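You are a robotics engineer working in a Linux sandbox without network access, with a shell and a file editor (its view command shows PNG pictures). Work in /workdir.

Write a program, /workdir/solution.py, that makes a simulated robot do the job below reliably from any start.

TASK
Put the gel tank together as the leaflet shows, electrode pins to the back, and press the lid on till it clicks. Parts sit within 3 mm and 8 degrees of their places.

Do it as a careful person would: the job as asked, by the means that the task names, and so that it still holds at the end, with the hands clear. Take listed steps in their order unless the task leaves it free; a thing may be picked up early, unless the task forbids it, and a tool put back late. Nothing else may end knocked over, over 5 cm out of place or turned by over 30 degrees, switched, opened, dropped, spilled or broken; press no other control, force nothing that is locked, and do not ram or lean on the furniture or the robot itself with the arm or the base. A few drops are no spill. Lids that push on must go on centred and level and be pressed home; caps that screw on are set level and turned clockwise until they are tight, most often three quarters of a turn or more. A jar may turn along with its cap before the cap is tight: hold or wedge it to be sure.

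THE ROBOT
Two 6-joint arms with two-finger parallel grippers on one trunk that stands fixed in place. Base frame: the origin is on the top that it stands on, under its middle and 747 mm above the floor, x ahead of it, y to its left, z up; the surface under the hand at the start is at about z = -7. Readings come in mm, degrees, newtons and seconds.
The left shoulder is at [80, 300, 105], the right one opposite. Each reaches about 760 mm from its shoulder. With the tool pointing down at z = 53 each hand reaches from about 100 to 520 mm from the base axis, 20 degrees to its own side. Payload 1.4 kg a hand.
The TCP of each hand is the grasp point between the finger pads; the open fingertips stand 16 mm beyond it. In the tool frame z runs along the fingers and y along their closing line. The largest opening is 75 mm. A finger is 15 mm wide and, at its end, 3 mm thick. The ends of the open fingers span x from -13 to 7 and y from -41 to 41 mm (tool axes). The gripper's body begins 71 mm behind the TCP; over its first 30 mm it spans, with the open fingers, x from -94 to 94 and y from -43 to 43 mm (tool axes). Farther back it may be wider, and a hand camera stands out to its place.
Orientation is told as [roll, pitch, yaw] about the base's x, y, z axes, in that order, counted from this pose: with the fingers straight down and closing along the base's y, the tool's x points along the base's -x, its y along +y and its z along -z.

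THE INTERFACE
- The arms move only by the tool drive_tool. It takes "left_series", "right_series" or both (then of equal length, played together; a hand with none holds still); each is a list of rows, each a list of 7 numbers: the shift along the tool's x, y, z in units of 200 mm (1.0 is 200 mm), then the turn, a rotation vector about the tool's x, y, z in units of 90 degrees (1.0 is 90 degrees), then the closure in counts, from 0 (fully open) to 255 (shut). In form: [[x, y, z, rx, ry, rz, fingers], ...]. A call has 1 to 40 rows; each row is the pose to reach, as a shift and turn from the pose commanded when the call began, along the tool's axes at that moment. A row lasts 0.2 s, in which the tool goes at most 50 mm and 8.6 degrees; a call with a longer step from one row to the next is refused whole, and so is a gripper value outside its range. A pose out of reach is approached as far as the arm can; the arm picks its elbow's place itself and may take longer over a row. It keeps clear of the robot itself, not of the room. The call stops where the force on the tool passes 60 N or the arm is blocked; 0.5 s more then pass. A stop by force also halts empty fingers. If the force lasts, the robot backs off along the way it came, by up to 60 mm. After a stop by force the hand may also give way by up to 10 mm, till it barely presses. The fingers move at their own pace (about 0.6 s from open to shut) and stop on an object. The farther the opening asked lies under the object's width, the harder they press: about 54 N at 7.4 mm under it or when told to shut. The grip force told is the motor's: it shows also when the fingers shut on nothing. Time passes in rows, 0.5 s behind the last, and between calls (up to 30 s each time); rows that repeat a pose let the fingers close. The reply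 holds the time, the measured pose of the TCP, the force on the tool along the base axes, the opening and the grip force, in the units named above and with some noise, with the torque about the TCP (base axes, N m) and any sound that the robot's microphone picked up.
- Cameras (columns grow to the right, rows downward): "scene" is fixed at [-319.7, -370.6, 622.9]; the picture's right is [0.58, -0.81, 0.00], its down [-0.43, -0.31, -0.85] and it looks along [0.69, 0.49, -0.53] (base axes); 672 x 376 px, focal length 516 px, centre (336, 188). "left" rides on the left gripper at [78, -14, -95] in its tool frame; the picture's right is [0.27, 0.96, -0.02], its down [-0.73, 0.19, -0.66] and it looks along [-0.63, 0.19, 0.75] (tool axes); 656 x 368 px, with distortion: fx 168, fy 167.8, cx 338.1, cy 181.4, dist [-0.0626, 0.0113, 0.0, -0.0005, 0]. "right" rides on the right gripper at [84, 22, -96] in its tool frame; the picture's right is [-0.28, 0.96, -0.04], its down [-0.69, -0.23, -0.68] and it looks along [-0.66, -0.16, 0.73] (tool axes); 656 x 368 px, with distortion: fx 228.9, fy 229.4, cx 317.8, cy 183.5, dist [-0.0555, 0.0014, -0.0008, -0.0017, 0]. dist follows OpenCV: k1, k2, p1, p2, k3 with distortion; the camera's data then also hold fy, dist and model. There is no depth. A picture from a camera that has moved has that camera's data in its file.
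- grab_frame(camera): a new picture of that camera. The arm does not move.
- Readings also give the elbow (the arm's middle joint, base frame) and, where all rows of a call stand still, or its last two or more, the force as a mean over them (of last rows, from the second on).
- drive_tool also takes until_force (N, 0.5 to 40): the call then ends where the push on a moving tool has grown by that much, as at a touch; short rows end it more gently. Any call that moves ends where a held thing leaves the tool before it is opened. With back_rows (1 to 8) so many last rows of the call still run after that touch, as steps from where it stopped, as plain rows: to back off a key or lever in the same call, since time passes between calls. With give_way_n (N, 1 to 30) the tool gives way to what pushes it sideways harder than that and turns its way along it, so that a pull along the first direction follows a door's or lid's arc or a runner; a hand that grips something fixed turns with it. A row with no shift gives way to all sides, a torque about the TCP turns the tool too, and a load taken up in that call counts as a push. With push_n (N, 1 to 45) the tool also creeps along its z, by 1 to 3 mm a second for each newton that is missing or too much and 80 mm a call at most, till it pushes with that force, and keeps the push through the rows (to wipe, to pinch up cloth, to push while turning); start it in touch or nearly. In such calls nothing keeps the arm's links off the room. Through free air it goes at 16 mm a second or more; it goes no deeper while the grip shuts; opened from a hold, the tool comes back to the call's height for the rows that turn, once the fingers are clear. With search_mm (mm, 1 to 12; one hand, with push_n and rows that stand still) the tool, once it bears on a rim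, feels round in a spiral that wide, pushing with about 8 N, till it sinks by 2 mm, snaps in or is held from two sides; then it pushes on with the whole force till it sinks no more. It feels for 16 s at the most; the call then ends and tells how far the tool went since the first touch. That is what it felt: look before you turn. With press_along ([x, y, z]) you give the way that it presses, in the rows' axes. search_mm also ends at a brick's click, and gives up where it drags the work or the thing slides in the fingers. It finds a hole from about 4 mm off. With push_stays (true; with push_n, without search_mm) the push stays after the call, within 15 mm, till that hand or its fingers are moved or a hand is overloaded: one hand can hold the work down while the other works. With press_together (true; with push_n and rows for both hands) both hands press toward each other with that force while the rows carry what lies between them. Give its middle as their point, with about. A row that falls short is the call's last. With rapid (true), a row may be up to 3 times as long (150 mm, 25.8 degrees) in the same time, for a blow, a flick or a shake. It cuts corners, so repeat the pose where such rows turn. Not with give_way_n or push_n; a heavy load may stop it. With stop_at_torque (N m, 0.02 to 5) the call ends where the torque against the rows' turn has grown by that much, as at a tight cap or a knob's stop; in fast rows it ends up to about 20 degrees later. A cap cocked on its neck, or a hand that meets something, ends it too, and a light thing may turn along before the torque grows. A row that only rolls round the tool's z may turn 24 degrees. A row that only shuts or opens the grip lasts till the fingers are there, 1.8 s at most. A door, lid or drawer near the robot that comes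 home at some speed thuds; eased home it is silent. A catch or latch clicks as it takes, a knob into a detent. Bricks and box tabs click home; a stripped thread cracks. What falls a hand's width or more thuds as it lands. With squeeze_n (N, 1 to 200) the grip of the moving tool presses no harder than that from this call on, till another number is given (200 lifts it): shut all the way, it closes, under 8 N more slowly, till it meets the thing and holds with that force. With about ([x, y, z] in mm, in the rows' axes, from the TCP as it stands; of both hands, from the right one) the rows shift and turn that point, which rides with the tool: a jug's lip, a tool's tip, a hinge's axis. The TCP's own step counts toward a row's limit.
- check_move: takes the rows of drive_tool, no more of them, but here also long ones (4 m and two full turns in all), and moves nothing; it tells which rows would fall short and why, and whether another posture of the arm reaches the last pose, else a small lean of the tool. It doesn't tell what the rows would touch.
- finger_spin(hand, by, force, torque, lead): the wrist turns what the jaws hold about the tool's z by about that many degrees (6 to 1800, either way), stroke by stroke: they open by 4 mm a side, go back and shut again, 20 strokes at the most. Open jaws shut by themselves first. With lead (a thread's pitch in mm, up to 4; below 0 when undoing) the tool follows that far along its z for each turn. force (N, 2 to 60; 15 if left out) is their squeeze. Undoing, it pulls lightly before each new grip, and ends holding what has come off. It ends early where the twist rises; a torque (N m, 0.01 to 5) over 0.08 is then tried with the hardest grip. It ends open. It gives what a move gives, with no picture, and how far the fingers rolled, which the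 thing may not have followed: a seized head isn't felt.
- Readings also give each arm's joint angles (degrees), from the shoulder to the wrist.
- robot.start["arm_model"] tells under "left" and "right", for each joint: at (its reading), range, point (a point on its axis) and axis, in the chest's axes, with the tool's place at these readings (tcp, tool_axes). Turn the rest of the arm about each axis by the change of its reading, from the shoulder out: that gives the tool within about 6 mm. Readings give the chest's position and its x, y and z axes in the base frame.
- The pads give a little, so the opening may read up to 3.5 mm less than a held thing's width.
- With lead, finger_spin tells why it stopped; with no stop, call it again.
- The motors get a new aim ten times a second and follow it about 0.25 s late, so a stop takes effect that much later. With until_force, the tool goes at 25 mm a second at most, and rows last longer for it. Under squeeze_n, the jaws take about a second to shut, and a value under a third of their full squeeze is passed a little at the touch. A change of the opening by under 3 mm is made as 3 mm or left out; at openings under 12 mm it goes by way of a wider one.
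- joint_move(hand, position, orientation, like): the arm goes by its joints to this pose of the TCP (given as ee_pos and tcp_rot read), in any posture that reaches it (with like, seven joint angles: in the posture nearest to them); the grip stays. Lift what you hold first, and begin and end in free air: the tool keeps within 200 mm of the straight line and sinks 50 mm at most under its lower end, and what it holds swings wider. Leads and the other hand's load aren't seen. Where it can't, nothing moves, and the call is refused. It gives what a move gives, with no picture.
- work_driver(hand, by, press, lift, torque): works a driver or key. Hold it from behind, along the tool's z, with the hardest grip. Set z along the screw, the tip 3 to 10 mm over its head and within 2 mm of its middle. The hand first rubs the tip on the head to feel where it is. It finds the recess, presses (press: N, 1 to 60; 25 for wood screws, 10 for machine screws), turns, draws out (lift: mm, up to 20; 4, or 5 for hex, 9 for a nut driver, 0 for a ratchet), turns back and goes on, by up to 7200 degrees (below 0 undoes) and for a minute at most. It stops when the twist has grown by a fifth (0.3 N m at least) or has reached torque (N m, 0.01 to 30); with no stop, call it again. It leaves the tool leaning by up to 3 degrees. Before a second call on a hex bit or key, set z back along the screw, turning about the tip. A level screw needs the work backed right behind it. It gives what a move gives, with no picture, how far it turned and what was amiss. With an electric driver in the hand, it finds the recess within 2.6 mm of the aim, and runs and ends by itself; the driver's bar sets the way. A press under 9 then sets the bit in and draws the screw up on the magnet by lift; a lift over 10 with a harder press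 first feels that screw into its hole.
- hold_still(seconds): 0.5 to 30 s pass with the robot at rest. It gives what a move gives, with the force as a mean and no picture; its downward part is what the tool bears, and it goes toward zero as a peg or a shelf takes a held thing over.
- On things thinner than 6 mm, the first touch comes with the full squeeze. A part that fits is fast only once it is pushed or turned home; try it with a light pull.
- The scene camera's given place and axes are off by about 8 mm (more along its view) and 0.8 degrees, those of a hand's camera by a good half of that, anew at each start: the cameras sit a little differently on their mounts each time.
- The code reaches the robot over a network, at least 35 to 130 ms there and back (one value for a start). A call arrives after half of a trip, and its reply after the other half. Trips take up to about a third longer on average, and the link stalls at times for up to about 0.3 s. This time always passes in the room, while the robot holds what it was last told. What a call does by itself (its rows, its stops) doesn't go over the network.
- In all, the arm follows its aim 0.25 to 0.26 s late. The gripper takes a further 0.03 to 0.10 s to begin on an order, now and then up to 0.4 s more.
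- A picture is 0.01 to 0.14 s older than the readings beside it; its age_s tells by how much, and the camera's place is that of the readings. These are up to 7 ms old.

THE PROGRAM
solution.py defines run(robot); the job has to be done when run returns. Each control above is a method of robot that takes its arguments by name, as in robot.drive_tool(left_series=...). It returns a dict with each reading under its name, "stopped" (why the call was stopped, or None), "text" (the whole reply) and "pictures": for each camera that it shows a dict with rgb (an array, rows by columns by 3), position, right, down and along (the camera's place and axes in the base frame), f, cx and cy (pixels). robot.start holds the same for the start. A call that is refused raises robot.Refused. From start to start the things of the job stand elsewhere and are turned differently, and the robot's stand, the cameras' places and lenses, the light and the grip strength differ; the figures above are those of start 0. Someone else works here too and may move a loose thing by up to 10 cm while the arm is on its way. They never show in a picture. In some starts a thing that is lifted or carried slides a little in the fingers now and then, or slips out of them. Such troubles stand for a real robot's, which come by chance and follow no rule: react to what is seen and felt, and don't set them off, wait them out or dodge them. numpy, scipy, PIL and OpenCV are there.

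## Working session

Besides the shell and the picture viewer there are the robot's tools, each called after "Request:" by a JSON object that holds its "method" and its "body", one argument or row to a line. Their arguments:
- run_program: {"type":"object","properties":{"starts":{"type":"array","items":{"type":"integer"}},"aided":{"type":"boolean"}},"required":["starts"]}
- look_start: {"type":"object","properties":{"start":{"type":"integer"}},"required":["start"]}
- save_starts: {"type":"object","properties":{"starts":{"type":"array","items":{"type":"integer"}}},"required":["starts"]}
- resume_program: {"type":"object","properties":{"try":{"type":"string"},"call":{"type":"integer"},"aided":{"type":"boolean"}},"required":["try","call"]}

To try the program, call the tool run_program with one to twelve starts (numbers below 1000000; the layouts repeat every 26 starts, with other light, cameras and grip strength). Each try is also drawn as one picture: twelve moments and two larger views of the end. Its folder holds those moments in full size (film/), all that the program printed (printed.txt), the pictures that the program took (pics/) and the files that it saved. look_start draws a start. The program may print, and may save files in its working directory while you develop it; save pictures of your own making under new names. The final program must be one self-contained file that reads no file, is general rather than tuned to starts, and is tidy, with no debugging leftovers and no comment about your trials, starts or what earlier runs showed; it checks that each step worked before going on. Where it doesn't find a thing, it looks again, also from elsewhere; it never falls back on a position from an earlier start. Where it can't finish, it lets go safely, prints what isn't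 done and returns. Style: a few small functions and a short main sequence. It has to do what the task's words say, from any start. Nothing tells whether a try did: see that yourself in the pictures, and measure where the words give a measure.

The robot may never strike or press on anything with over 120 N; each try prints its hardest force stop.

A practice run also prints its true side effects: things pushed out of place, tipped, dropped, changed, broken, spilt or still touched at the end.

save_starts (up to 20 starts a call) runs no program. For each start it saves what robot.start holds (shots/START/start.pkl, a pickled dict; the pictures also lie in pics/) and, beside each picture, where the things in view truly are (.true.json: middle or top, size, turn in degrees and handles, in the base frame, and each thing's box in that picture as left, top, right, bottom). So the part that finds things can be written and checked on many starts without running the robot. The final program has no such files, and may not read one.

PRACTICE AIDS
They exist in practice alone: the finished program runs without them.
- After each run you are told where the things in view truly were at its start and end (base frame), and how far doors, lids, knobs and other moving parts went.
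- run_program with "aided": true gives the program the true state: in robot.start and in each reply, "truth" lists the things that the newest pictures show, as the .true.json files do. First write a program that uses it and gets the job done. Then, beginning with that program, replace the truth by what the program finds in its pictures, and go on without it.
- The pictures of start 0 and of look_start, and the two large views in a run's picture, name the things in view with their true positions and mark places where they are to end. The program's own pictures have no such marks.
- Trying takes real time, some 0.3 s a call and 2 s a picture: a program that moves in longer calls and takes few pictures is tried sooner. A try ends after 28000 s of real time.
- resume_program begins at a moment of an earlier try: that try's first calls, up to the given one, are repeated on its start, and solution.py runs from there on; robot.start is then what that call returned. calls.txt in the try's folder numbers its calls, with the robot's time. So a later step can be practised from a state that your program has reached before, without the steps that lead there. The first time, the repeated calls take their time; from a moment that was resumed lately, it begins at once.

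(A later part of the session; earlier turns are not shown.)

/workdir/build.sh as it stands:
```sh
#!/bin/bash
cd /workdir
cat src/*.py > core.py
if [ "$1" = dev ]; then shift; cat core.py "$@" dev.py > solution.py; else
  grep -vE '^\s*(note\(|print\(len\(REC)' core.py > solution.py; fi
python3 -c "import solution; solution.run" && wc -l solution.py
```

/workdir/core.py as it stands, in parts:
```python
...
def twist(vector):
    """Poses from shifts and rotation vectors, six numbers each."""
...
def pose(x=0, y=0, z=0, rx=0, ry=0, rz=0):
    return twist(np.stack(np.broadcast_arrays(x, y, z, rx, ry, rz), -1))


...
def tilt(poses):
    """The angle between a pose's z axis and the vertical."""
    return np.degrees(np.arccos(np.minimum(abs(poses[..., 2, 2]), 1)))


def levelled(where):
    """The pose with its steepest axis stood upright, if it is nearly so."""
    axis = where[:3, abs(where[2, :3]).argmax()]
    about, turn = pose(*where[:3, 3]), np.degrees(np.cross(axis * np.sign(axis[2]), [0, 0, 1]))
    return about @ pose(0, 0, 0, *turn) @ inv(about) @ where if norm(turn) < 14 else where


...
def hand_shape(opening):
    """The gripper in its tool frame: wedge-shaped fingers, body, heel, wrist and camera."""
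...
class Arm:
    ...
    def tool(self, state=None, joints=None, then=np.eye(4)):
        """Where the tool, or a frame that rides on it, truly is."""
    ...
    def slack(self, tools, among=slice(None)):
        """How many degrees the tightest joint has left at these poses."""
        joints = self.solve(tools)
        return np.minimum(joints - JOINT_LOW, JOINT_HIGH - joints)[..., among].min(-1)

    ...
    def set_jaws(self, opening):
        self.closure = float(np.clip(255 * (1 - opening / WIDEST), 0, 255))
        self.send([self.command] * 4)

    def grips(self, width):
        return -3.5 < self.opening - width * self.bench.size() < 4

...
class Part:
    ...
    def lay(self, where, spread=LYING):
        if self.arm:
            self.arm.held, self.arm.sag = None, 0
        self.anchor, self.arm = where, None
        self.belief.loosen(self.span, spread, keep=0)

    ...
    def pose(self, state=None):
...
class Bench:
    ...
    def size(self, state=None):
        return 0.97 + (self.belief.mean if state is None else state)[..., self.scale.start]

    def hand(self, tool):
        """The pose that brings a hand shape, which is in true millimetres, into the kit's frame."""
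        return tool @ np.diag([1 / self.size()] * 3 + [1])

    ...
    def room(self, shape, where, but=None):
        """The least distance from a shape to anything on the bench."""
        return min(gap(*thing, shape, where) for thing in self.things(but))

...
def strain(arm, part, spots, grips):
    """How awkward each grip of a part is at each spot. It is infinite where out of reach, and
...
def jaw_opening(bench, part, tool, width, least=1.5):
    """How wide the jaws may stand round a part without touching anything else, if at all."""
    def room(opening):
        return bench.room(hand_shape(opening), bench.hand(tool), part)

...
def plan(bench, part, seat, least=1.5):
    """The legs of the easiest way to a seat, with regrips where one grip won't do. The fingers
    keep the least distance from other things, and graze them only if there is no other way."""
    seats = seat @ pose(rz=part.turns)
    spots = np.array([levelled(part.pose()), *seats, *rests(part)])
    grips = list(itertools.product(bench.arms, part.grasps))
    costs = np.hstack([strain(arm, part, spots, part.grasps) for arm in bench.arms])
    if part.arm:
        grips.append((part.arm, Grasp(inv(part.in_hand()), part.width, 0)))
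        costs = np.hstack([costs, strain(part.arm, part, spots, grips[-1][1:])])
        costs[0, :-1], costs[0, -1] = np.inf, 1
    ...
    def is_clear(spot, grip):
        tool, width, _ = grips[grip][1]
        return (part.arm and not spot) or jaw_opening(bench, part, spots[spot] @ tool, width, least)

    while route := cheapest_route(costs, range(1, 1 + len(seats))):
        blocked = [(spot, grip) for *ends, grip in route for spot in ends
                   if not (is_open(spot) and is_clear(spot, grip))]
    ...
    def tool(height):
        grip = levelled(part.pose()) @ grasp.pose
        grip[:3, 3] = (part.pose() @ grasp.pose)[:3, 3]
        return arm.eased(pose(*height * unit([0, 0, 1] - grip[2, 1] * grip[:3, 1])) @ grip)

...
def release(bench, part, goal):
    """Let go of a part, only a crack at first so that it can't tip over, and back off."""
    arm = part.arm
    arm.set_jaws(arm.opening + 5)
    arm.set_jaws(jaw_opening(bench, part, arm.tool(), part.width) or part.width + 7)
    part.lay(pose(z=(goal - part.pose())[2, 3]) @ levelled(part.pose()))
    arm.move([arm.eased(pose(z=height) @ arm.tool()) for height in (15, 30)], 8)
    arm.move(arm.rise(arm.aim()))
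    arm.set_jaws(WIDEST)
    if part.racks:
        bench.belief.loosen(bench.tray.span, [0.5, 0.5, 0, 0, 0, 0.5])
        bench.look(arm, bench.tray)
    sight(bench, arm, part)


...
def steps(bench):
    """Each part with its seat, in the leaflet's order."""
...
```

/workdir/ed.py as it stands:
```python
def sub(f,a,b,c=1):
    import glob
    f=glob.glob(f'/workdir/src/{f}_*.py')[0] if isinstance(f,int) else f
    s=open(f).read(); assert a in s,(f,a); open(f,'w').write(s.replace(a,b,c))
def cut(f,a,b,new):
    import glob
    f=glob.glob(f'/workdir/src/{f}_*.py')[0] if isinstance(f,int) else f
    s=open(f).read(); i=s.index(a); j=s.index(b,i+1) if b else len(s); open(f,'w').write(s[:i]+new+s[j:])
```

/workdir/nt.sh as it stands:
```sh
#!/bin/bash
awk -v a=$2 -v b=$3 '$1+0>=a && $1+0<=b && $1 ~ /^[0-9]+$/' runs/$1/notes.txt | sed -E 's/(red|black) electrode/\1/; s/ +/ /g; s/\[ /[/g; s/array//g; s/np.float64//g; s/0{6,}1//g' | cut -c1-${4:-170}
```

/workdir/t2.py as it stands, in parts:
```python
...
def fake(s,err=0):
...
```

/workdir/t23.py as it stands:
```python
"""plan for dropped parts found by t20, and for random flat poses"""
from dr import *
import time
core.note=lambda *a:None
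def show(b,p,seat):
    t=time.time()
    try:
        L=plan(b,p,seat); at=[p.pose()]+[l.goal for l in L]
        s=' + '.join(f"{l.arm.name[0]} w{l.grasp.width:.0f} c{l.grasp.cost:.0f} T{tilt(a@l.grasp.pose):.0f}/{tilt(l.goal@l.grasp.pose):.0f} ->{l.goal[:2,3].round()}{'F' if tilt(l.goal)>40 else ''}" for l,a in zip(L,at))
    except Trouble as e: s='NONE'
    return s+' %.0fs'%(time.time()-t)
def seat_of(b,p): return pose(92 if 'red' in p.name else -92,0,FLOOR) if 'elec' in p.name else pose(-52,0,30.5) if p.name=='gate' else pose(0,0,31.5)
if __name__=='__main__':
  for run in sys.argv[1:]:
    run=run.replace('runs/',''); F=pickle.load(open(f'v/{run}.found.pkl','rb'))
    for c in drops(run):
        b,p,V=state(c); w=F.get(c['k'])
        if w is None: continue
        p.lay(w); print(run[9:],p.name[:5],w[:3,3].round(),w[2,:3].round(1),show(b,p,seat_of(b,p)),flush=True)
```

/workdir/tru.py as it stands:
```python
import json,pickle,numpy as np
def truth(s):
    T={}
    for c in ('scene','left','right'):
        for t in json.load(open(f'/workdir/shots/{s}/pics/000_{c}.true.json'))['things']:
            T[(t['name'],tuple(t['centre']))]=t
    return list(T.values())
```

View /workdir/v/o.png

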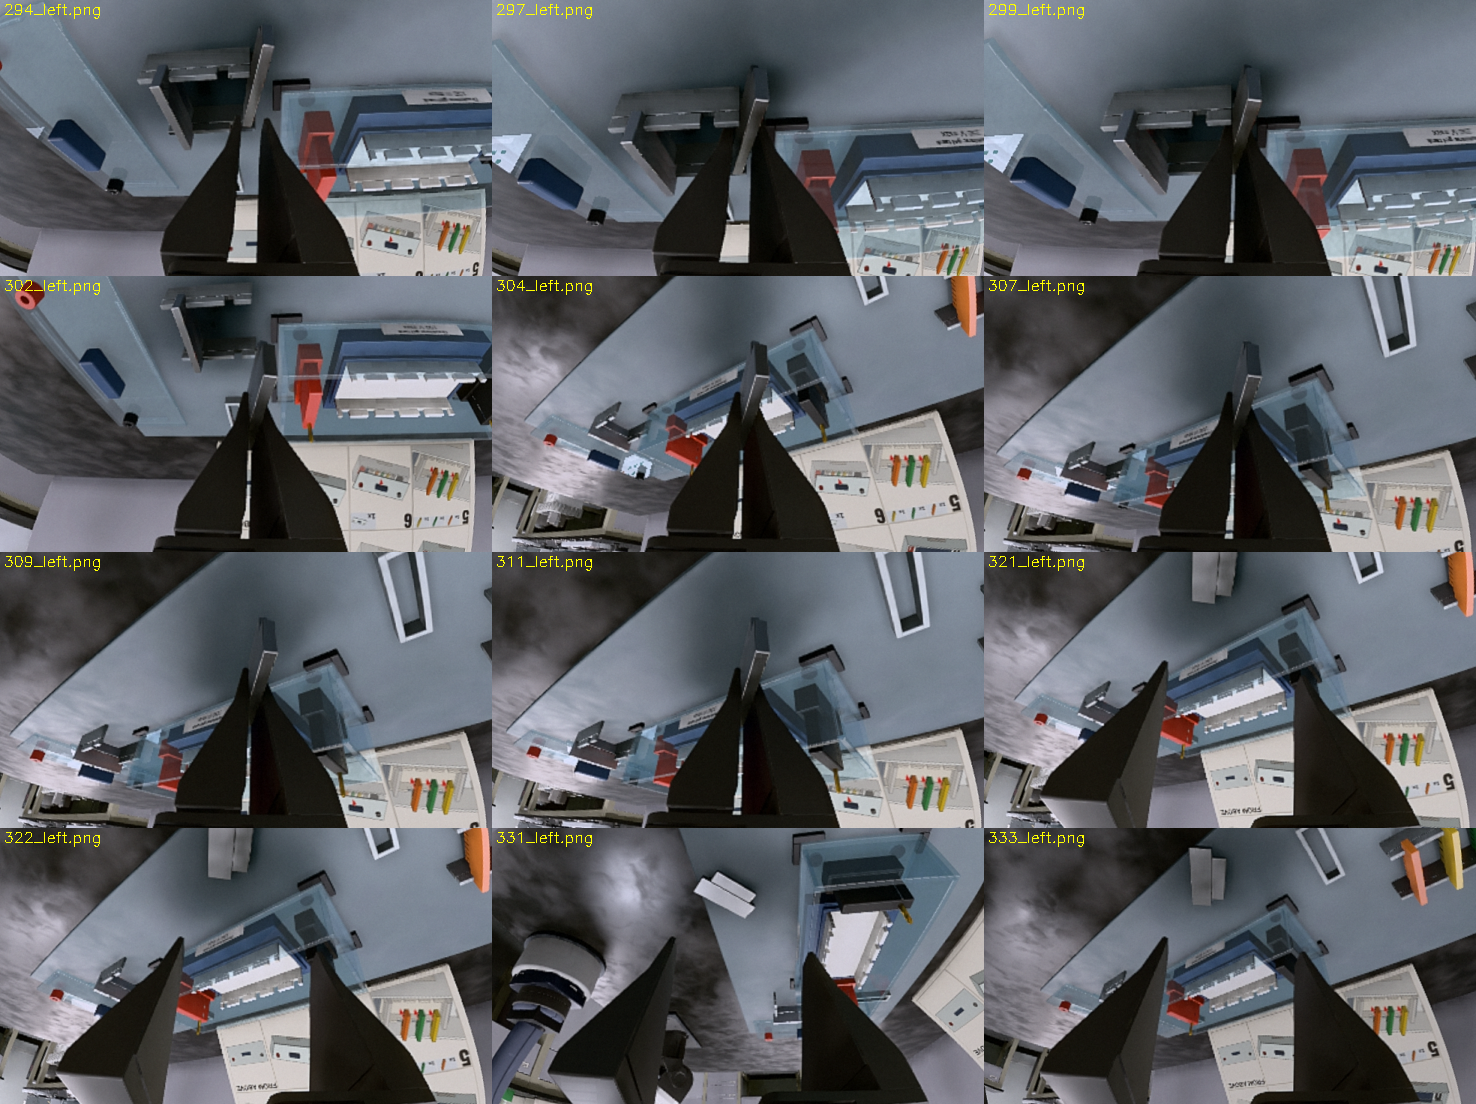

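```bash
cd /workdir && cat t33.py; grep -n "def show" -A10 t23.py; grep -n "def fake" -A26 t2.py
```

```text
"""flat plates in the open, all layouts"""
from t2 import *
from t23 import show
for s in range(int(sys.argv[1]),26,int(sys.argv[2])):
    b,K=fake(s); out=[]
    for k,(p,seat) in enumerate(steps(b)):
        if k in (3+s%2,5+s%3):
            p.lay(pose(*((-200,40) if k>4 else (175,10)),3,rz=s*47)@pose(ry=90)@pose(z=-16.8)); out.append(f'{p.name} '+show(b,p,seat))
        p.lay(seat)
    print(s,'%.2f'%b.size(),' || '.join(out),flush=True)
5:def show(b,p,seat):
6-    t=time.time()
7-    try:
8-        L=plan(b,p,seat); at=[p.pose()]+[l.goal for l in L]
9-        s=' + '.join(f"{l.arm.name[0]} w{l.grasp.width:.0f} c{l.grasp.cost:.0f} T{tilt(a@l.grasp.pose):.0f}/{tilt(l.goal@l.grasp.pose):.0f} ->{l.goal[:2,3].round()}{'F' if tilt(l.goal)>40 else ''}" for l,a in zip(L,at))
10-    except Trouble as e: s='NONE'
11-    return s+' %.0fs'%(time.time()-t)
12-def seat_of(b,p): return pose(92 if 'red' in p.name else -92,0,FLOOR) if 'elec' in p.name else pose(-52,0,30.5) if p.name=='gate' else pose(0,0,31.5)
13-if __name__=='__main__':
14-  for run in sys.argv[1:]:
15-    run=run.replace('runs/',''); F=pickle.load(open(f'v/{run}.found.pkl','rb'))
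5:def fake(s,err=0):
6-    r=R(); r.start=pickle.load(open(f'shots/{s}/start.pkl','rb')); b=Bench(r)
7-    K,sc,T=kit_truth(truth(s))
8-    if err: b.belief.mean=np.random.default_rng(s+err).multivariate_normal(b.belief.mean,b.belief.cov*0.7)
9-    b.belief.mean[b.kit]=untwist(inv(pose(x=350,z=3))@K@pose(rz=90)); b.belief.mean[b.scale]=sc-0.97
10-    g=iter(b.gates)
11-    for n,x,y,z,yaw,t in T:
12-        p=b.electrodes['red' in n] if 'electrode' in n else b.tray if 'tray' in n else b.lid if 'lid' in n else next(g) if 'gate' in n else b.combs['ygo'.index(n[0])]
13-        p.lay(pose(x,y,z,rz=yaw))
14-    return b,K
15-def desc(l,at):
16-    g=l.grasp; t=l.goal@g.pose; t0=at@g.pose
17-    return f"{l.arm.name[0]}w{g.width:.0f}L{tilt(g.pose):.0f}s{l.arm.slack(pose(z=25)@t0):.0f}/{l.arm.slack(pose(z=25)@t):.0f}"
18-if __name__=='__main__':
19-  for s in range(int(sys.argv[1]),int(sys.argv[2])):
20-    b,K=fake(s,int(sys.argv[3])); out=[]; t=time.time()
21-    jobs=[(b.electrodes[0],pose(-92,0,9)),(b.electrodes[1],pose(92,0,9)),(b.tray,pose(0,0,26))]+[(g,pose(x,0,30.3)) for g,x in zip(b.gates,GATE_NOTCHES)]+[(g,pose(x,0,31.5)) for g,x in zip(b.combs,COMB_NOTCHES)]+[(b.lid,pose(0,0,60.3))]
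22-    for p,seat in jobs:
23-        try:
24-            if p.anchor is None: out.append('-'); p.lay(seat); continue
25-            L=plan(b,p,seat); at=[p.pose()]+[l.goal for l in L]; out.append('+'.join(desc(l,a) for l,a in zip(L,at)))
26-        except Trouble as e: out.append('NONE')
27-        p.lay(seat)
28-    print(s,K[:2,3],' '.join(out),'t%.0f'%(time.time()-t),flush=True)
```

```bash
cd /workdir && cat > t37.py <<'E'
"""plans before the pick and again when held with a small in-hand error"""
from t2 import *
from t23 import show
rng=np.random.default_rng(0)
for s in map(int,sys.argv[1:]):
  for err in range(6):
    b,K=fake(s,err); out=[]
    if err%2: b.gates.reverse()
    for k,(p,seat) in enumerate(steps(b)):
        if k in (3,4) and p.anchor is not None and abs(p.pose()[2,3])<2:
            at=p.pose(); L=plan(b,p,seat); l=L[0]; tool=l.goal@l.grasp.pose
            o=f'{len(L)} {l.arm.name} g{l.grasp.pose[:3,3].round()} T{tilt(tool):.0f} room {[round(b.room(hand_shape(w),b.hand(tool),p),1) for w in (6,13,18,24)]} slack {l.arm.slack(tool):.1f}/{l.arm.slack(pose(z=26)@tool):.1f}: '
            for t in range(5):
                p.anchor,p.arm,p.width,l.arm.held=twist(rng.normal(size=6)*[1.3,0,1.3,0,1.5,0])@inv(l.grasp.pose),l.arm,l.grasp.width,p
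                M=plan(b,p,seat); o+=f'{len(M)}{M[0].goal[:3,3].round() if len(M)>1 else ""} '
            print(s,o.replace('np.float64',''),flush=True)
        p.lay(seat)
E
(timeout 550 python3 t37.py 25 17 > v/a.txt 2>&1 &); timeout 550 python3 t37.py 8 11 > v/b.txt 2>&1; cat v/a.txt v/b.txt | cut -c1-220
```

```text
25 1 left g[ -0. -10.  27.] T15 room [(1.6), (1.6), (1.6), (1.6)] slack 31.8/26.4: 1 2[ -90. -110.    0.] 1 2[ -90. -110.    0.] 2[ -90. -110.    0.] 
25 1 right g[ -0. -10.  27.] T10 room [(1.6), (1.6), (1.6), (1.6)] slack 18.2/12.9: 1 1 2[ 150. -110.    0.] 2[ 150. -110.    0.] 1 
25 1 left g[ -0. -10.  27.] T15 room [(1.6), (1.6), (1.6), (1.6)] slack 31.1/25.7: 1 2[ -90. -110.    0.] 1 1 1 
25 1 right g[ -0. -10.  27.] T5 room [(1.5), (1.5), (1.5), (1.5)] slack 19.8/13.9: 2[ 150. -110.    0.] 2[ 150. -110.    0.] 1 1 1 
25 1 left g[ -0. -10.  27.] T15 room [(1.6), (1.6), (1.6), (1.6)] slack 30.5/25.2: 2[ -90. -110.    0.] 1 2[ -90. -110.    0.] 1 2[ -90. -110.    0.] 
25 1 right g[ -0. -10.  27.] T10 room [(1.6), (1.6), (1.6), (1.6)] slack 21.8/16.3: 2[ 150. -110.    0.] 2[ 150. -110.    0.] 1 2[ 150. -110.    0.] 2[ 150. -110.    0.] 
17 1 right g[ 0.  0. 27.] T0 room [(10.9), (10.9), (10.2), (7.4)] slack 14.7/9.3: 1 1 1 1 1 
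17 1 right g[ 0.  0. 27.] T10 room [(8.6), (7.7), (7.9), (7.4)] slack 14.4/8.2: 1 1 1 1 1 
17 1 right g[ 0.  0. 27.] T0 room [(10.9), (10.9), (10.2), (7.4)] slack 15.5/10.0: 1 1 1 1 1 
17 1 right g[ 0.  0. 37.] T15 room [(10.1), (10.1), (10.1), (10.1)] slack 16.0/9.8: 1 1 1 1 1 
17 1 right g[ 0.  0. 27.] T5 room [(10.1), (10.1), (10.1), (7.4)] slack 16.5/11.2: 1 1 1 1 1 
17 1 right g[ 0.  0. 37.] T15 room [(10.1), (10.1), (10.1), (10.1)] slack 16.4/10.5: 1 1 1 1 1 
8 1 right g[ 0.  0. 37.] T20 room [(9.1), (9.1), (9.1), (9.1)] slack 28.3/22.8: 1 1 1 1 1 
8 1 right g[ 0.  0. 37.] T20 room [(9.1), (9.1), (9.1), (9.1)] slack 37.2/31.6: 1 1 1 1 1 
8 1 right g[ 0.  0. 37.] T20 room [(9.1), (9.1), (9.1), (9.1)] slack 28.2/22.7: 1 1 1 1 1 
8 1 right g[ 0.  0. 37.] T20 room [(9.1), (9.1), (9.1), (9.1)] slack 36.5/30.8: 1 1 1 1 1 
8 1 right g[ 0.  0. 37.] T20 room [(9.1), (9.1), (9.1), (9.1)] slack 27.3/21.7: 1 1 1 1 1 
8 1 right g[ 0.  0. 37.] T20 room [(9.1), (9.1), (9.1), (9.1)] slack 40.8/35.2: 1 1 1 1 1 
11 1 right g[ -0. -20.  37.] T30 room [(1.7), (1.7), (1.7), (1.7)] slack 39.4/34.2: 1 2[ -90. -110.    0.] 1 2[ -90. -110.    0.] 1 
11 1 right g[ -0. -20.  37.] T30 room [(1.7), (1.7), (1.7), (1.7)] slack 45.5/41.4: 1 1 2[  30. -110.    0.] 1 2[  30. -110.    0.] 
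11 1 right g[ -0. -20.  37.] T30 room [(1.7), (1.7), (1.7), (1.7)] slack 43.6/38.4: 1 1 1 2[  30. -110.    0.] 1 
11 1 right g[ -0. -20.  37.] T30 room [(1.7), (1.7), (1.7), (1.7)] slack 42.9/39.8: 1 1 2[  30. -110.    0.] 2[  30. -110.    0.] 2[  30. -110.    0.] 
11 1 right g[ -0. -20.  37.] T30 room [(1.7), (1.7), (1.7), (1.7)] slack 40.8/35.6: 1 2[ -90. -110.    0.] 1 2[ -90. -110.    0.] 1 
11 1 right g[ -0. -20.  37.] T30 room [(1.7), (1.7), (1.7), (1.7)] slack 44.1/38.5: 1 1 1 1 1 
```

```bash
cd /workdir; sed -n 275,286p runs/034_start155/calls.txt | tr '\n' ';'; cat > solution.py <<'E'
def run(robot):
    def show(tag, r=None):
        t = robot.grab_frame(camera='left')['truth']
        t = t['things'] if isinstance(t, dict) else t
        g = [(x['centre'], x['yaw'], x['tilt']) for x in t if 'gate' in x['name'] and x['centre'][1] > 0]
        print(tag, g, r and (r['left_ee_pos'], r['left_opening']))
    show('start', robot.start)
    op = robot.start['left_opening']
    def go(rows, o):
        return robot.drive_tool(left_series=[[0, 0, -z / 200, 0, 0, 0, 255 * (1 - o / 75)] for z in rows])
    show('crack', go([0] * 4, op + 5))
    show('wait', go([0] * 4, op + 5))
    show('wide', go([0] * 4, 24))
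    show('up', go([7, 15], 24))
    show('up', go([7, 15], 24))
E
```

```text
275 499.0 s grab_frame;276 501.0 s drive_tool;277 502.8 s drive_tool;278 504.6 s drive_tool;279 506.1 s drive_tool;280 507.5 s drive_tool;281 509.1 s drive_tool;282 510.5 s drive_tool;283 512.1 s drive_tool;284 513.9 s drive_tool;285 514.0 s grab_frame;286 514.4 s grab_frame;
```

Request:
{"method": "resume_program", "body": {
  "try": "034_start155",
  "call": 279,
  "aided": true
}}

```text
start 155: the program ran to its end; ended at 513 s after 11 calls; force stops 0; side effects: geltank gate0 is still touched; picture: runs/035_start155/film.png
truly, at the start (base frame, mm): black electrode middle [458.0, -162.0, 37.0], turned 95.0 degrees; red electrode middle [289.0, 155.0, 37.0], turned 87.0 degrees; gel casting tray middle [451.0, 302.0, 13.0], turned 116.0 degrees; casting gate middle [305.0, -112.0, 17.0], turned 78.0 degrees; casting gate middle [325.0, -164.0, 21.0], turned 92.0 degrees; yellow gel comb middle [335.0, 277.0, 22.0], turned 92.0 degrees; green gel comb middle [333.0, 308.0, 22.0], turned 92.0 degrees; orange gel comb middle [336.0, 245.0, 22.0], turned 92.0 degrees; gel tank lid middle [372.0, -264.0, 17.0], turned -178.0 degrees; teal lab t-shirt middle [425.0, 516.0, 37.0], its own corners (two of the hem, then the upper outer ends) [[437.0, 423.0, -3.0], [406.0, 526.0, -5.0], [557.0, 442.0, 5.0], [369.0, 445.0, -6.0]], the middle of its top edge [452.0, 628.0, -2.0], 12% lying open; gel tank middle [374.0, 22.0, 33.0], turned -88.0 degrees; gel tank kit board middle [374.0, 22.0, 9.0], turned -88.0 degrees; gel tank leaflet middle [644.0, 34.0, 126.0], turned -88.0 degrees
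truly, at the end (base frame, mm): black electrode middle [370.0, 109.0, 45.0], turned -88.0 degrees; red electrode middle [378.0, -65.0, 45.0], turned -87.0 degrees; gel casting tray middle [374.0, 22.0, 38.0], turned 92.0 degrees; casting gate middle [262.0, 100.0, 17.0], turned 47.0 degrees; casting gate middle [325.0, -164.0, 21.0], turned 92.0 degrees; yellow gel comb middle [335.0, 277.0, 22.0], turned 92.0 degrees; green gel comb middle [333.0, 308.0, 22.0], turned 92.0 degrees; orange gel comb middle [336.0, 245.0, 22.0], turned 92.0 degrees; gel tank lid middle [372.0, -264.0, 17.0], turned -178.0 degrees; gel tank middle [374.0, 22.0, 33.0], turned -88.0 degrees; gel tank kit board middle [374.0, 22.0, 9.0], turned -88.0 degrees; gel tank leaflet middle [644.0, 34.0, 126.0], turned -88.0 degrees; teal lab t-shirt middle [425.0, 516.0, 37.0], its own corners (two of the hem, then the upper outer ends) [[437.0, 423.0, -3.0], [406.0, 526.0, -5.0], [557.0, 442.0, 5.0], [369.0, 445.0, -6.0]], the middle of its top edge [452.0, 628.0, -2.0], 12% lying open
start [([266.0, 103.0, 17.0], 47.0, 2)] ([271.5, 86.5, 30.0], 4.8)
crack [([265.0, 103.0, 17.0], 48.0, 1)] ([272.2, 86.0, 30.1], 9.5)
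wait [([266.0, 103.0, 17.0], 48.0, 2)] ([272.2, 86.0, 30.1], 9.5)
wide [([262.0, 100.0, 17.0], 49.0, 16)] ([272.1, 86.3, 28.4], 23.5)
up [([262.0, 100.0, 17.0], 48.0, 14)] ([267.5, 90.2, 38.8], 23.5)
up [([262.0, 100.0, 17.0], 47.0, 14)] ([264.4, 94.5, 53.2], 23.5)
```

```bash
cd /workdir && cat > solution.py <<'E'
import numpy as np
from scipy.spatial.transform import Rotation as Ro
def run(robot):
    R = Ro.from_euler('xyz', robot.start['left_tcp_rot'], degrees=True).as_matrix() @ np.diag([-1, 1, -1])
    def tl():
        t = robot.grab_frame(camera='left')['truth']
        t = t['things'] if isinstance(t, dict) else t
        return [x['tilt'] for x in t if 'gate' in x['name'] and x['centre'][1] > 0]
    def go(o, up=0, y=0):
        r = robot.drive_tool(left_series=[[*((R[2] * up + [0, y, 0]) / 200), 0, 0, 0, 255 * (1 - o / 75)]] * 4)
        return f"{o}:{tl()} z{r['left_ee_pos'][2]:.0f}"
    for rep in range(2):
        for lift, seq in ((0, (10, 24)), (3, (10, 24)), (0, (13, 16, 19, 24)), (3, (13, 16, 19, 24)), (5, (10, 24)), (3, (24,)), (0, (24,))):
            out = [go(0, lift)] + [go(o) for o in seq] + [go(24)]
            go(16); go(0); go(0, 8 - lift); go(0, -8)
            print(lift, ' '.join(out))
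E
```

```text
(no output)
```

Request:
{"method": "resume_program", "body": {
  "try": "034_start155",
  "call": 279,
  "aided": true
}}

```text
start 155: the program ran to its end; ended at 682 s after 232 calls; force stops 0; side effects: geltank gate0 is still touched; picture: runs/036_start155/film.png
truly, at the start (base frame, mm): black electrode middle [458.0, -162.0, 37.0], turned 95.0 degrees; red electrode middle [289.0, 155.0, 37.0], turned 87.0 degrees; gel casting tray middle [451.0, 302.0, 13.0], turned 116.0 degrees; casting gate middle [305.0, -112.0, 17.0], turned 78.0 degrees; casting gate middle [325.0, -164.0, 21.0], turned 92.0 degrees; yellow gel comb middle [335.0, 277.0, 22.0], turned 92.0 degrees; green gel comb middle [333.0, 308.0, 22.0], turned 92.0 degrees; orange gel comb middle [336.0, 245.0, 22.0], turned 92.0 degrees; gel tank lid middle [372.0, -264.0, 17.0], turned -178.0 degrees; teal lab t-shirt middle [425.0, 516.0, 37.0], its own corners (two of the hem, then the upper outer ends) [[437.0, 423.0, -3.0], [406.0, 526.0, -5.0], [557.0, 442.0, 5.0], [369.0, 445.0, -6.0]], the middle of its top edge [452.0, 628.0, -2.0], 12% lying open; gel tank middle [374.0, 22.0, 33.0], turned -88.0 degrees; gel tank kit board middle [374.0, 22.0, 9.0], turned -88.0 degrees; gel tank leaflet middle [644.0, 34.0, 126.0], turned -88.0 degrees
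truly, at the end (base frame, mm): black electrode middle [370.0, 109.0, 45.0], turned -88.0 degrees; red electrode middle [378.0, -65.0, 45.0], turned -87.0 degrees; gel casting tray middle [374.0, 22.0, 38.0], turned 92.0 degrees; casting gate middle [268.0, 100.0, 17.0], turned 47.0 degrees; casting gate middle [325.0, -164.0, 21.0], turned 92.0 degrees; yellow gel comb middle [335.0, 277.0, 22.0], turned 92.0 degrees; green gel comb middle [333.0, 308.0, 22.0], turned 92.0 degrees; orange gel comb middle [336.0, 245.0, 22.0], turned 92.0 degrees; gel tank lid middle [372.0, -264.0, 17.0], turned -178.0 degrees; gel tank middle [374.0, 22.0, 33.0], turned -88.0 degrees; gel tank kit board middle [374.0, 22.0, 9.0], turned -88.0 degrees; gel tank leaflet middle [644.0, 34.0, 126.0], turned -88.0 degrees
0 0:[2] z30 10:[3] z30 24:[16] z28 24:[16] z28
3 0:[2] z30 10:[1] z30 24:[0] z30 24:[0] z30
0 0:[1] z30 13:[1] z30 16:[0] z30 19:[0] z29 24:[0] z29 24:[0] z29
3 0:[1] z30 13:[0] z30 16:[0] z30 19:[0] z30 24:[0] z30 24:[0] z30
5 0:[1] z30 10:[1] z31 24:[1] z32 24:[0] z32
3 0:[2] z32 24:[1] z32 24:[1] z32
0 0:[1] z31 24:[0] z30 24:[1] z30
0 0:[1] z30 10:[0] z29 24:[16] z28 24:[16] z28
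3 0:[1] z30 10:[5] z30 24:[19] z30 24:[19] z30
0 0:[2] z30 13:[1] z29 16:[1] z28 19:[1] z28 24:[0] z28 24:[0] z28
3 0:[1] z30 13:[2] z30 16:[1] z30 19:[0] z30 24:[0] z30 24:[0] z30
5 0:[1] z30 10:[3] z31 24:[16] z31 24:[16] z31
3 0:[1] z31 24:[2] z31 24:[1] z31
0 0:[1] z31 24:[1] z30 24:[0] z30
```

```bash
cd /workdir && python3 - <<'E'
from ed import *
sub(7,'''    """Let go of a part, only a crack at first so that it can't tip over, and back off."""
    arm = part.arm
    arm.set_jaws(arm.opening + 5)
    arm.set_jaws(jaw_opening(bench, part, arm.tool(), part.width) or part.width + 7)
''','''    """Let go of a part, little by little so that it isn't flicked over, and back off."""
    arm = part.arm
    wide = jaw_opening(bench, part, arm.tool(), part.width) or part.width + 7
    for opening in np.unique(np.linspace(min(part.width + 7, wide), wide, 3)):
        arm.set_jaws(opening)
''')
sub(6,'''    keep the least distance from other things, and graze them only if there is no other way."""''',
'''    keep the least distance from other things; they may graze them to save a held part a regrip,
    or if there is no other way."""''')
sub(6,'''        tool, width, _ = grips[grip][1]
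        return (part.arm and not spot) or jaw_opening(bench, part, spots[spot] @ tool, width, least)
''','''        tool, width, _ = grips[grip][1]
        if part.arm and grip == len(grips) - 1:
            return spot == 0 or jaw_opening(bench, part, spots[spot] @ tool, width, -abs(least))
        return jaw_opening(bench, part, spots[spot] @ tool, width, least)
''')
E
./build.sh
cat > t38.py <<'E'
from t2 import *
from t23 import show
b,K=fake(25)
for k,(p,seat) in enumerate(steps(b)):
    if k==3: break
    p.lay(seat)
for x,y,yaw in [(-74,-127,145),(-74,-127,55),(-74,-127,-35),(-74,-127,-125)]:
    p.lay(pose(x,y,3,rz=yaw)@pose(ry=90)@pose(z=-16.8))
    sp=levelled(p.pose())[None]; o=[]
    for arm in b.arms:
        c=strain(arm,p,sp,p.grasps)[0]; ok=[g for g,cc in zip(p.grasps,c) if np.isfinite(cc)]
        fr=[g for g in ok if jaw_opening(b,p,sp[0]@g.pose,g.width,-1.5)]
        o.append((arm.name,len(ok),sorted({(round(g.width),round(tilt(sp[0]@g.pose)),round(tilt(g.pose))) for g in fr})))
    print(yaw,o,show(b,p,seat),flush=True)
E
(timeout 550 python3 t37.py 25 11 > v/a.txt 2>&1 &); timeout 550 python3 t38.py | cut -c1-700; sleep 60; cut -d: -f2 v/a.txt
```

```text
1489 solution.py
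145 [('left', 36, [(34, 0, 90), (34, 9, 90), (34, 18, 90), (64, 0, 90), (64, 9, 81), (64, 18, 72)]), ('right', 32, [(34, 0, 90), (34, 9, 90), (34, 18, 90), (64, 0, 90), (64, 9, 81), (64, 18, 72), (64, 27, 63)])] NONE 15s
55 [('left', 36, [(34, 0, 90), (34, 9, 90), (34, 18, 90), (34, 27, 90), (64, 0, 90), (64, 9, 81), (64, 18, 72)]), ('right', 32, [(34, 0, 90), (34, 9, 90), (34, 18, 90), (34, 27, 90), (64, 0, 90), (64, 9, 81), (64, 18, 72)])] NONE 15s
-35 [('left', 36, [(34, 0, 90), (34, 9, 90), (34, 18, 90), (64, 0, 90), (64, 9, 81), (64, 18, 72), (64, 27, 63)]), ('right', 32, [(34, 0, 90), (34, 9, 90), (34, 18, 90), (64, 0, 90), (64, 9, 81), (64, 18, 72), (64, 27, 63)])] NONE 15s
-125 [('left', 34, [(34, 0, 90), (34, 9, 90), (34, 18, 90), (34, 27, 90), (64, 0, 90), (64, 9, 81)]), ('right', 30, [(34, 0, 90), (34, 9, 90), (34, 18, 90), (34, 27, 90), (64, 0, 90), (64, 9, 81)])] NONE 16s
 1 1 1 1 1 
 1 1 1 1 1 
 1 1 1 1 1 
 1 1 1 1 1 
 1 1 1 1 1 
 1 1 1 1 1 
 1 1 1 1 1 
 1 1 1 1 1 
```

```bash
cd /workdir && cut -d: -f2 v/a.txt | sort | uniq -c; cat > t39.py <<'E'
from t2 import *
from t23 import show
import core
for s in map(int,sys.argv[1:]):
    b,K=fake(s); out=[]
    for k,(p,seat) in enumerate(steps(b)):
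        if k in (3,5):
            p.lay(pose(*((-200,40) if k>4 else (175,10)),3,rz=s*47)@pose(ry=90)@pose(z=-16.8)); out.append(f'{p.name} '+show(b,p,seat))
        p.lay(seat)
    print(s,'%.2f'%b.size(),' || '.join(out),flush=True)
E
(timeout 570 python3 t39.py 25 11 16 8 > v/a.txt 2>&1 &); timeout 570 python3 t39.py 17 19 0 22 | cut -c1-400; sleep 5; cut -c1-400 v/a.txt
```

```text
      8  1 1 1 1 1 
17 0.94 gate r w34 c13 T9/9 ->[ 73. 110.]F + r w64 c13 T36/41 ->[196. -60.] + r w6 c0 T20/15 ->[-52.   0.] 29s || comb l w33 c10 T0/0 ->[-286. -106.]F + r w64 c13 T36/41 ->[196. -60.] + r w6 c0 T14/5 ->[26.  0.] 49s
19 0.94 gate r w34 c13 T9/9 ->[ 106. -106.]F + r w64 c13 T36/41 ->[160. -60.] + r w6 c0 T14/5 ->[-52.   0.] 30s || comb l w64 c10 T0/0 ->[-210.   56.]F + r w64 c13 T36/41 ->[160. -60.] + r w6 c0 T14/5 ->[26.  0.] 44s
0 0.97 gate l w34 c10 T9/9 ->[-106. -106.]F + l w64 c10 T36/54 ->[-52.   0.] 21s || comb NONE 24s
22 0.99 gate r w34 c10 T9/9 ->[ 106. -106.]F + r w64 c10 T36/41 ->[160. -60.] + l w6 c0 T16/10 ->[-52.   0.] 23s || comb l w33 c10 T0/0 ->[-226. -110.]F + r w64 c10 T36/41 ->[196. -60.] + r w6 c0 T16/10 ->[26.  0.] 4s
25 0.95 gate NONE 18s || comb l w64 c10 T0/0 ->[-104. -102.]F + r w64 c13 T36/41 ->[196. -60.] + r w6 c0 T16/10 ->[26.  0.] 56s
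11 0.92 gate r w34 c10 T0/0 ->[270. 127.]F + r w64 c10 T36/41 ->[160. -60.] + r w6 c0 T16/10 ->[-52.   0.] 22s || comb l w64 c13 T36/41 ->[-240.  -30.] + l w6 c0 T16/10 ->[26.  0.] 3s
16 0.93 gate r w64 c13 T9/9 ->[ 107. -110.]F + r w64 c13 T0/0 ->[ 106. -106.]F + r w64 c13 T36/41 ->[160. -60.] + r w6 c0 T16/10 ->[-52.   0.] 54s || comb l w33 c13 T0/0 ->[-286. -106.]F + r w64 c13 T36/41 ->[196. -60.] + r w6 c0 T14/5 ->[26.  0.] 33s
11 1 right g[ -0. -20.  37.] T30 room [(1.7), (1.7), (1.7), (1.7)] slack 43.6/38.4: 1 1 1 1 1 
11 1 right g[ -0. -20.  37.] T30 room [(1.7), (1.7), (1.7), (1.7)] slack 42.9/39.8: 1 1 1 1 1 
11 1 right g[ -0. -20.  37.] T30 room [(1.7), (1.7), (1.7), (1.7)] slack 40.8/35.6: 1 1 1 1 1 
11 1 right g[ -0. -20.  37.] T30 room [(1.7), (1.7), (1.7), (1.7)] slack 44.1/38.5: 1 1 1 1 1 
```

```bash
cd /workdir && pkill -f t37.py; pkill -f t39.py; mkdir -p keep/src037 && cp src/* keep/src037/ && ./build.sh dev
```

```text
1536 solution.py
```

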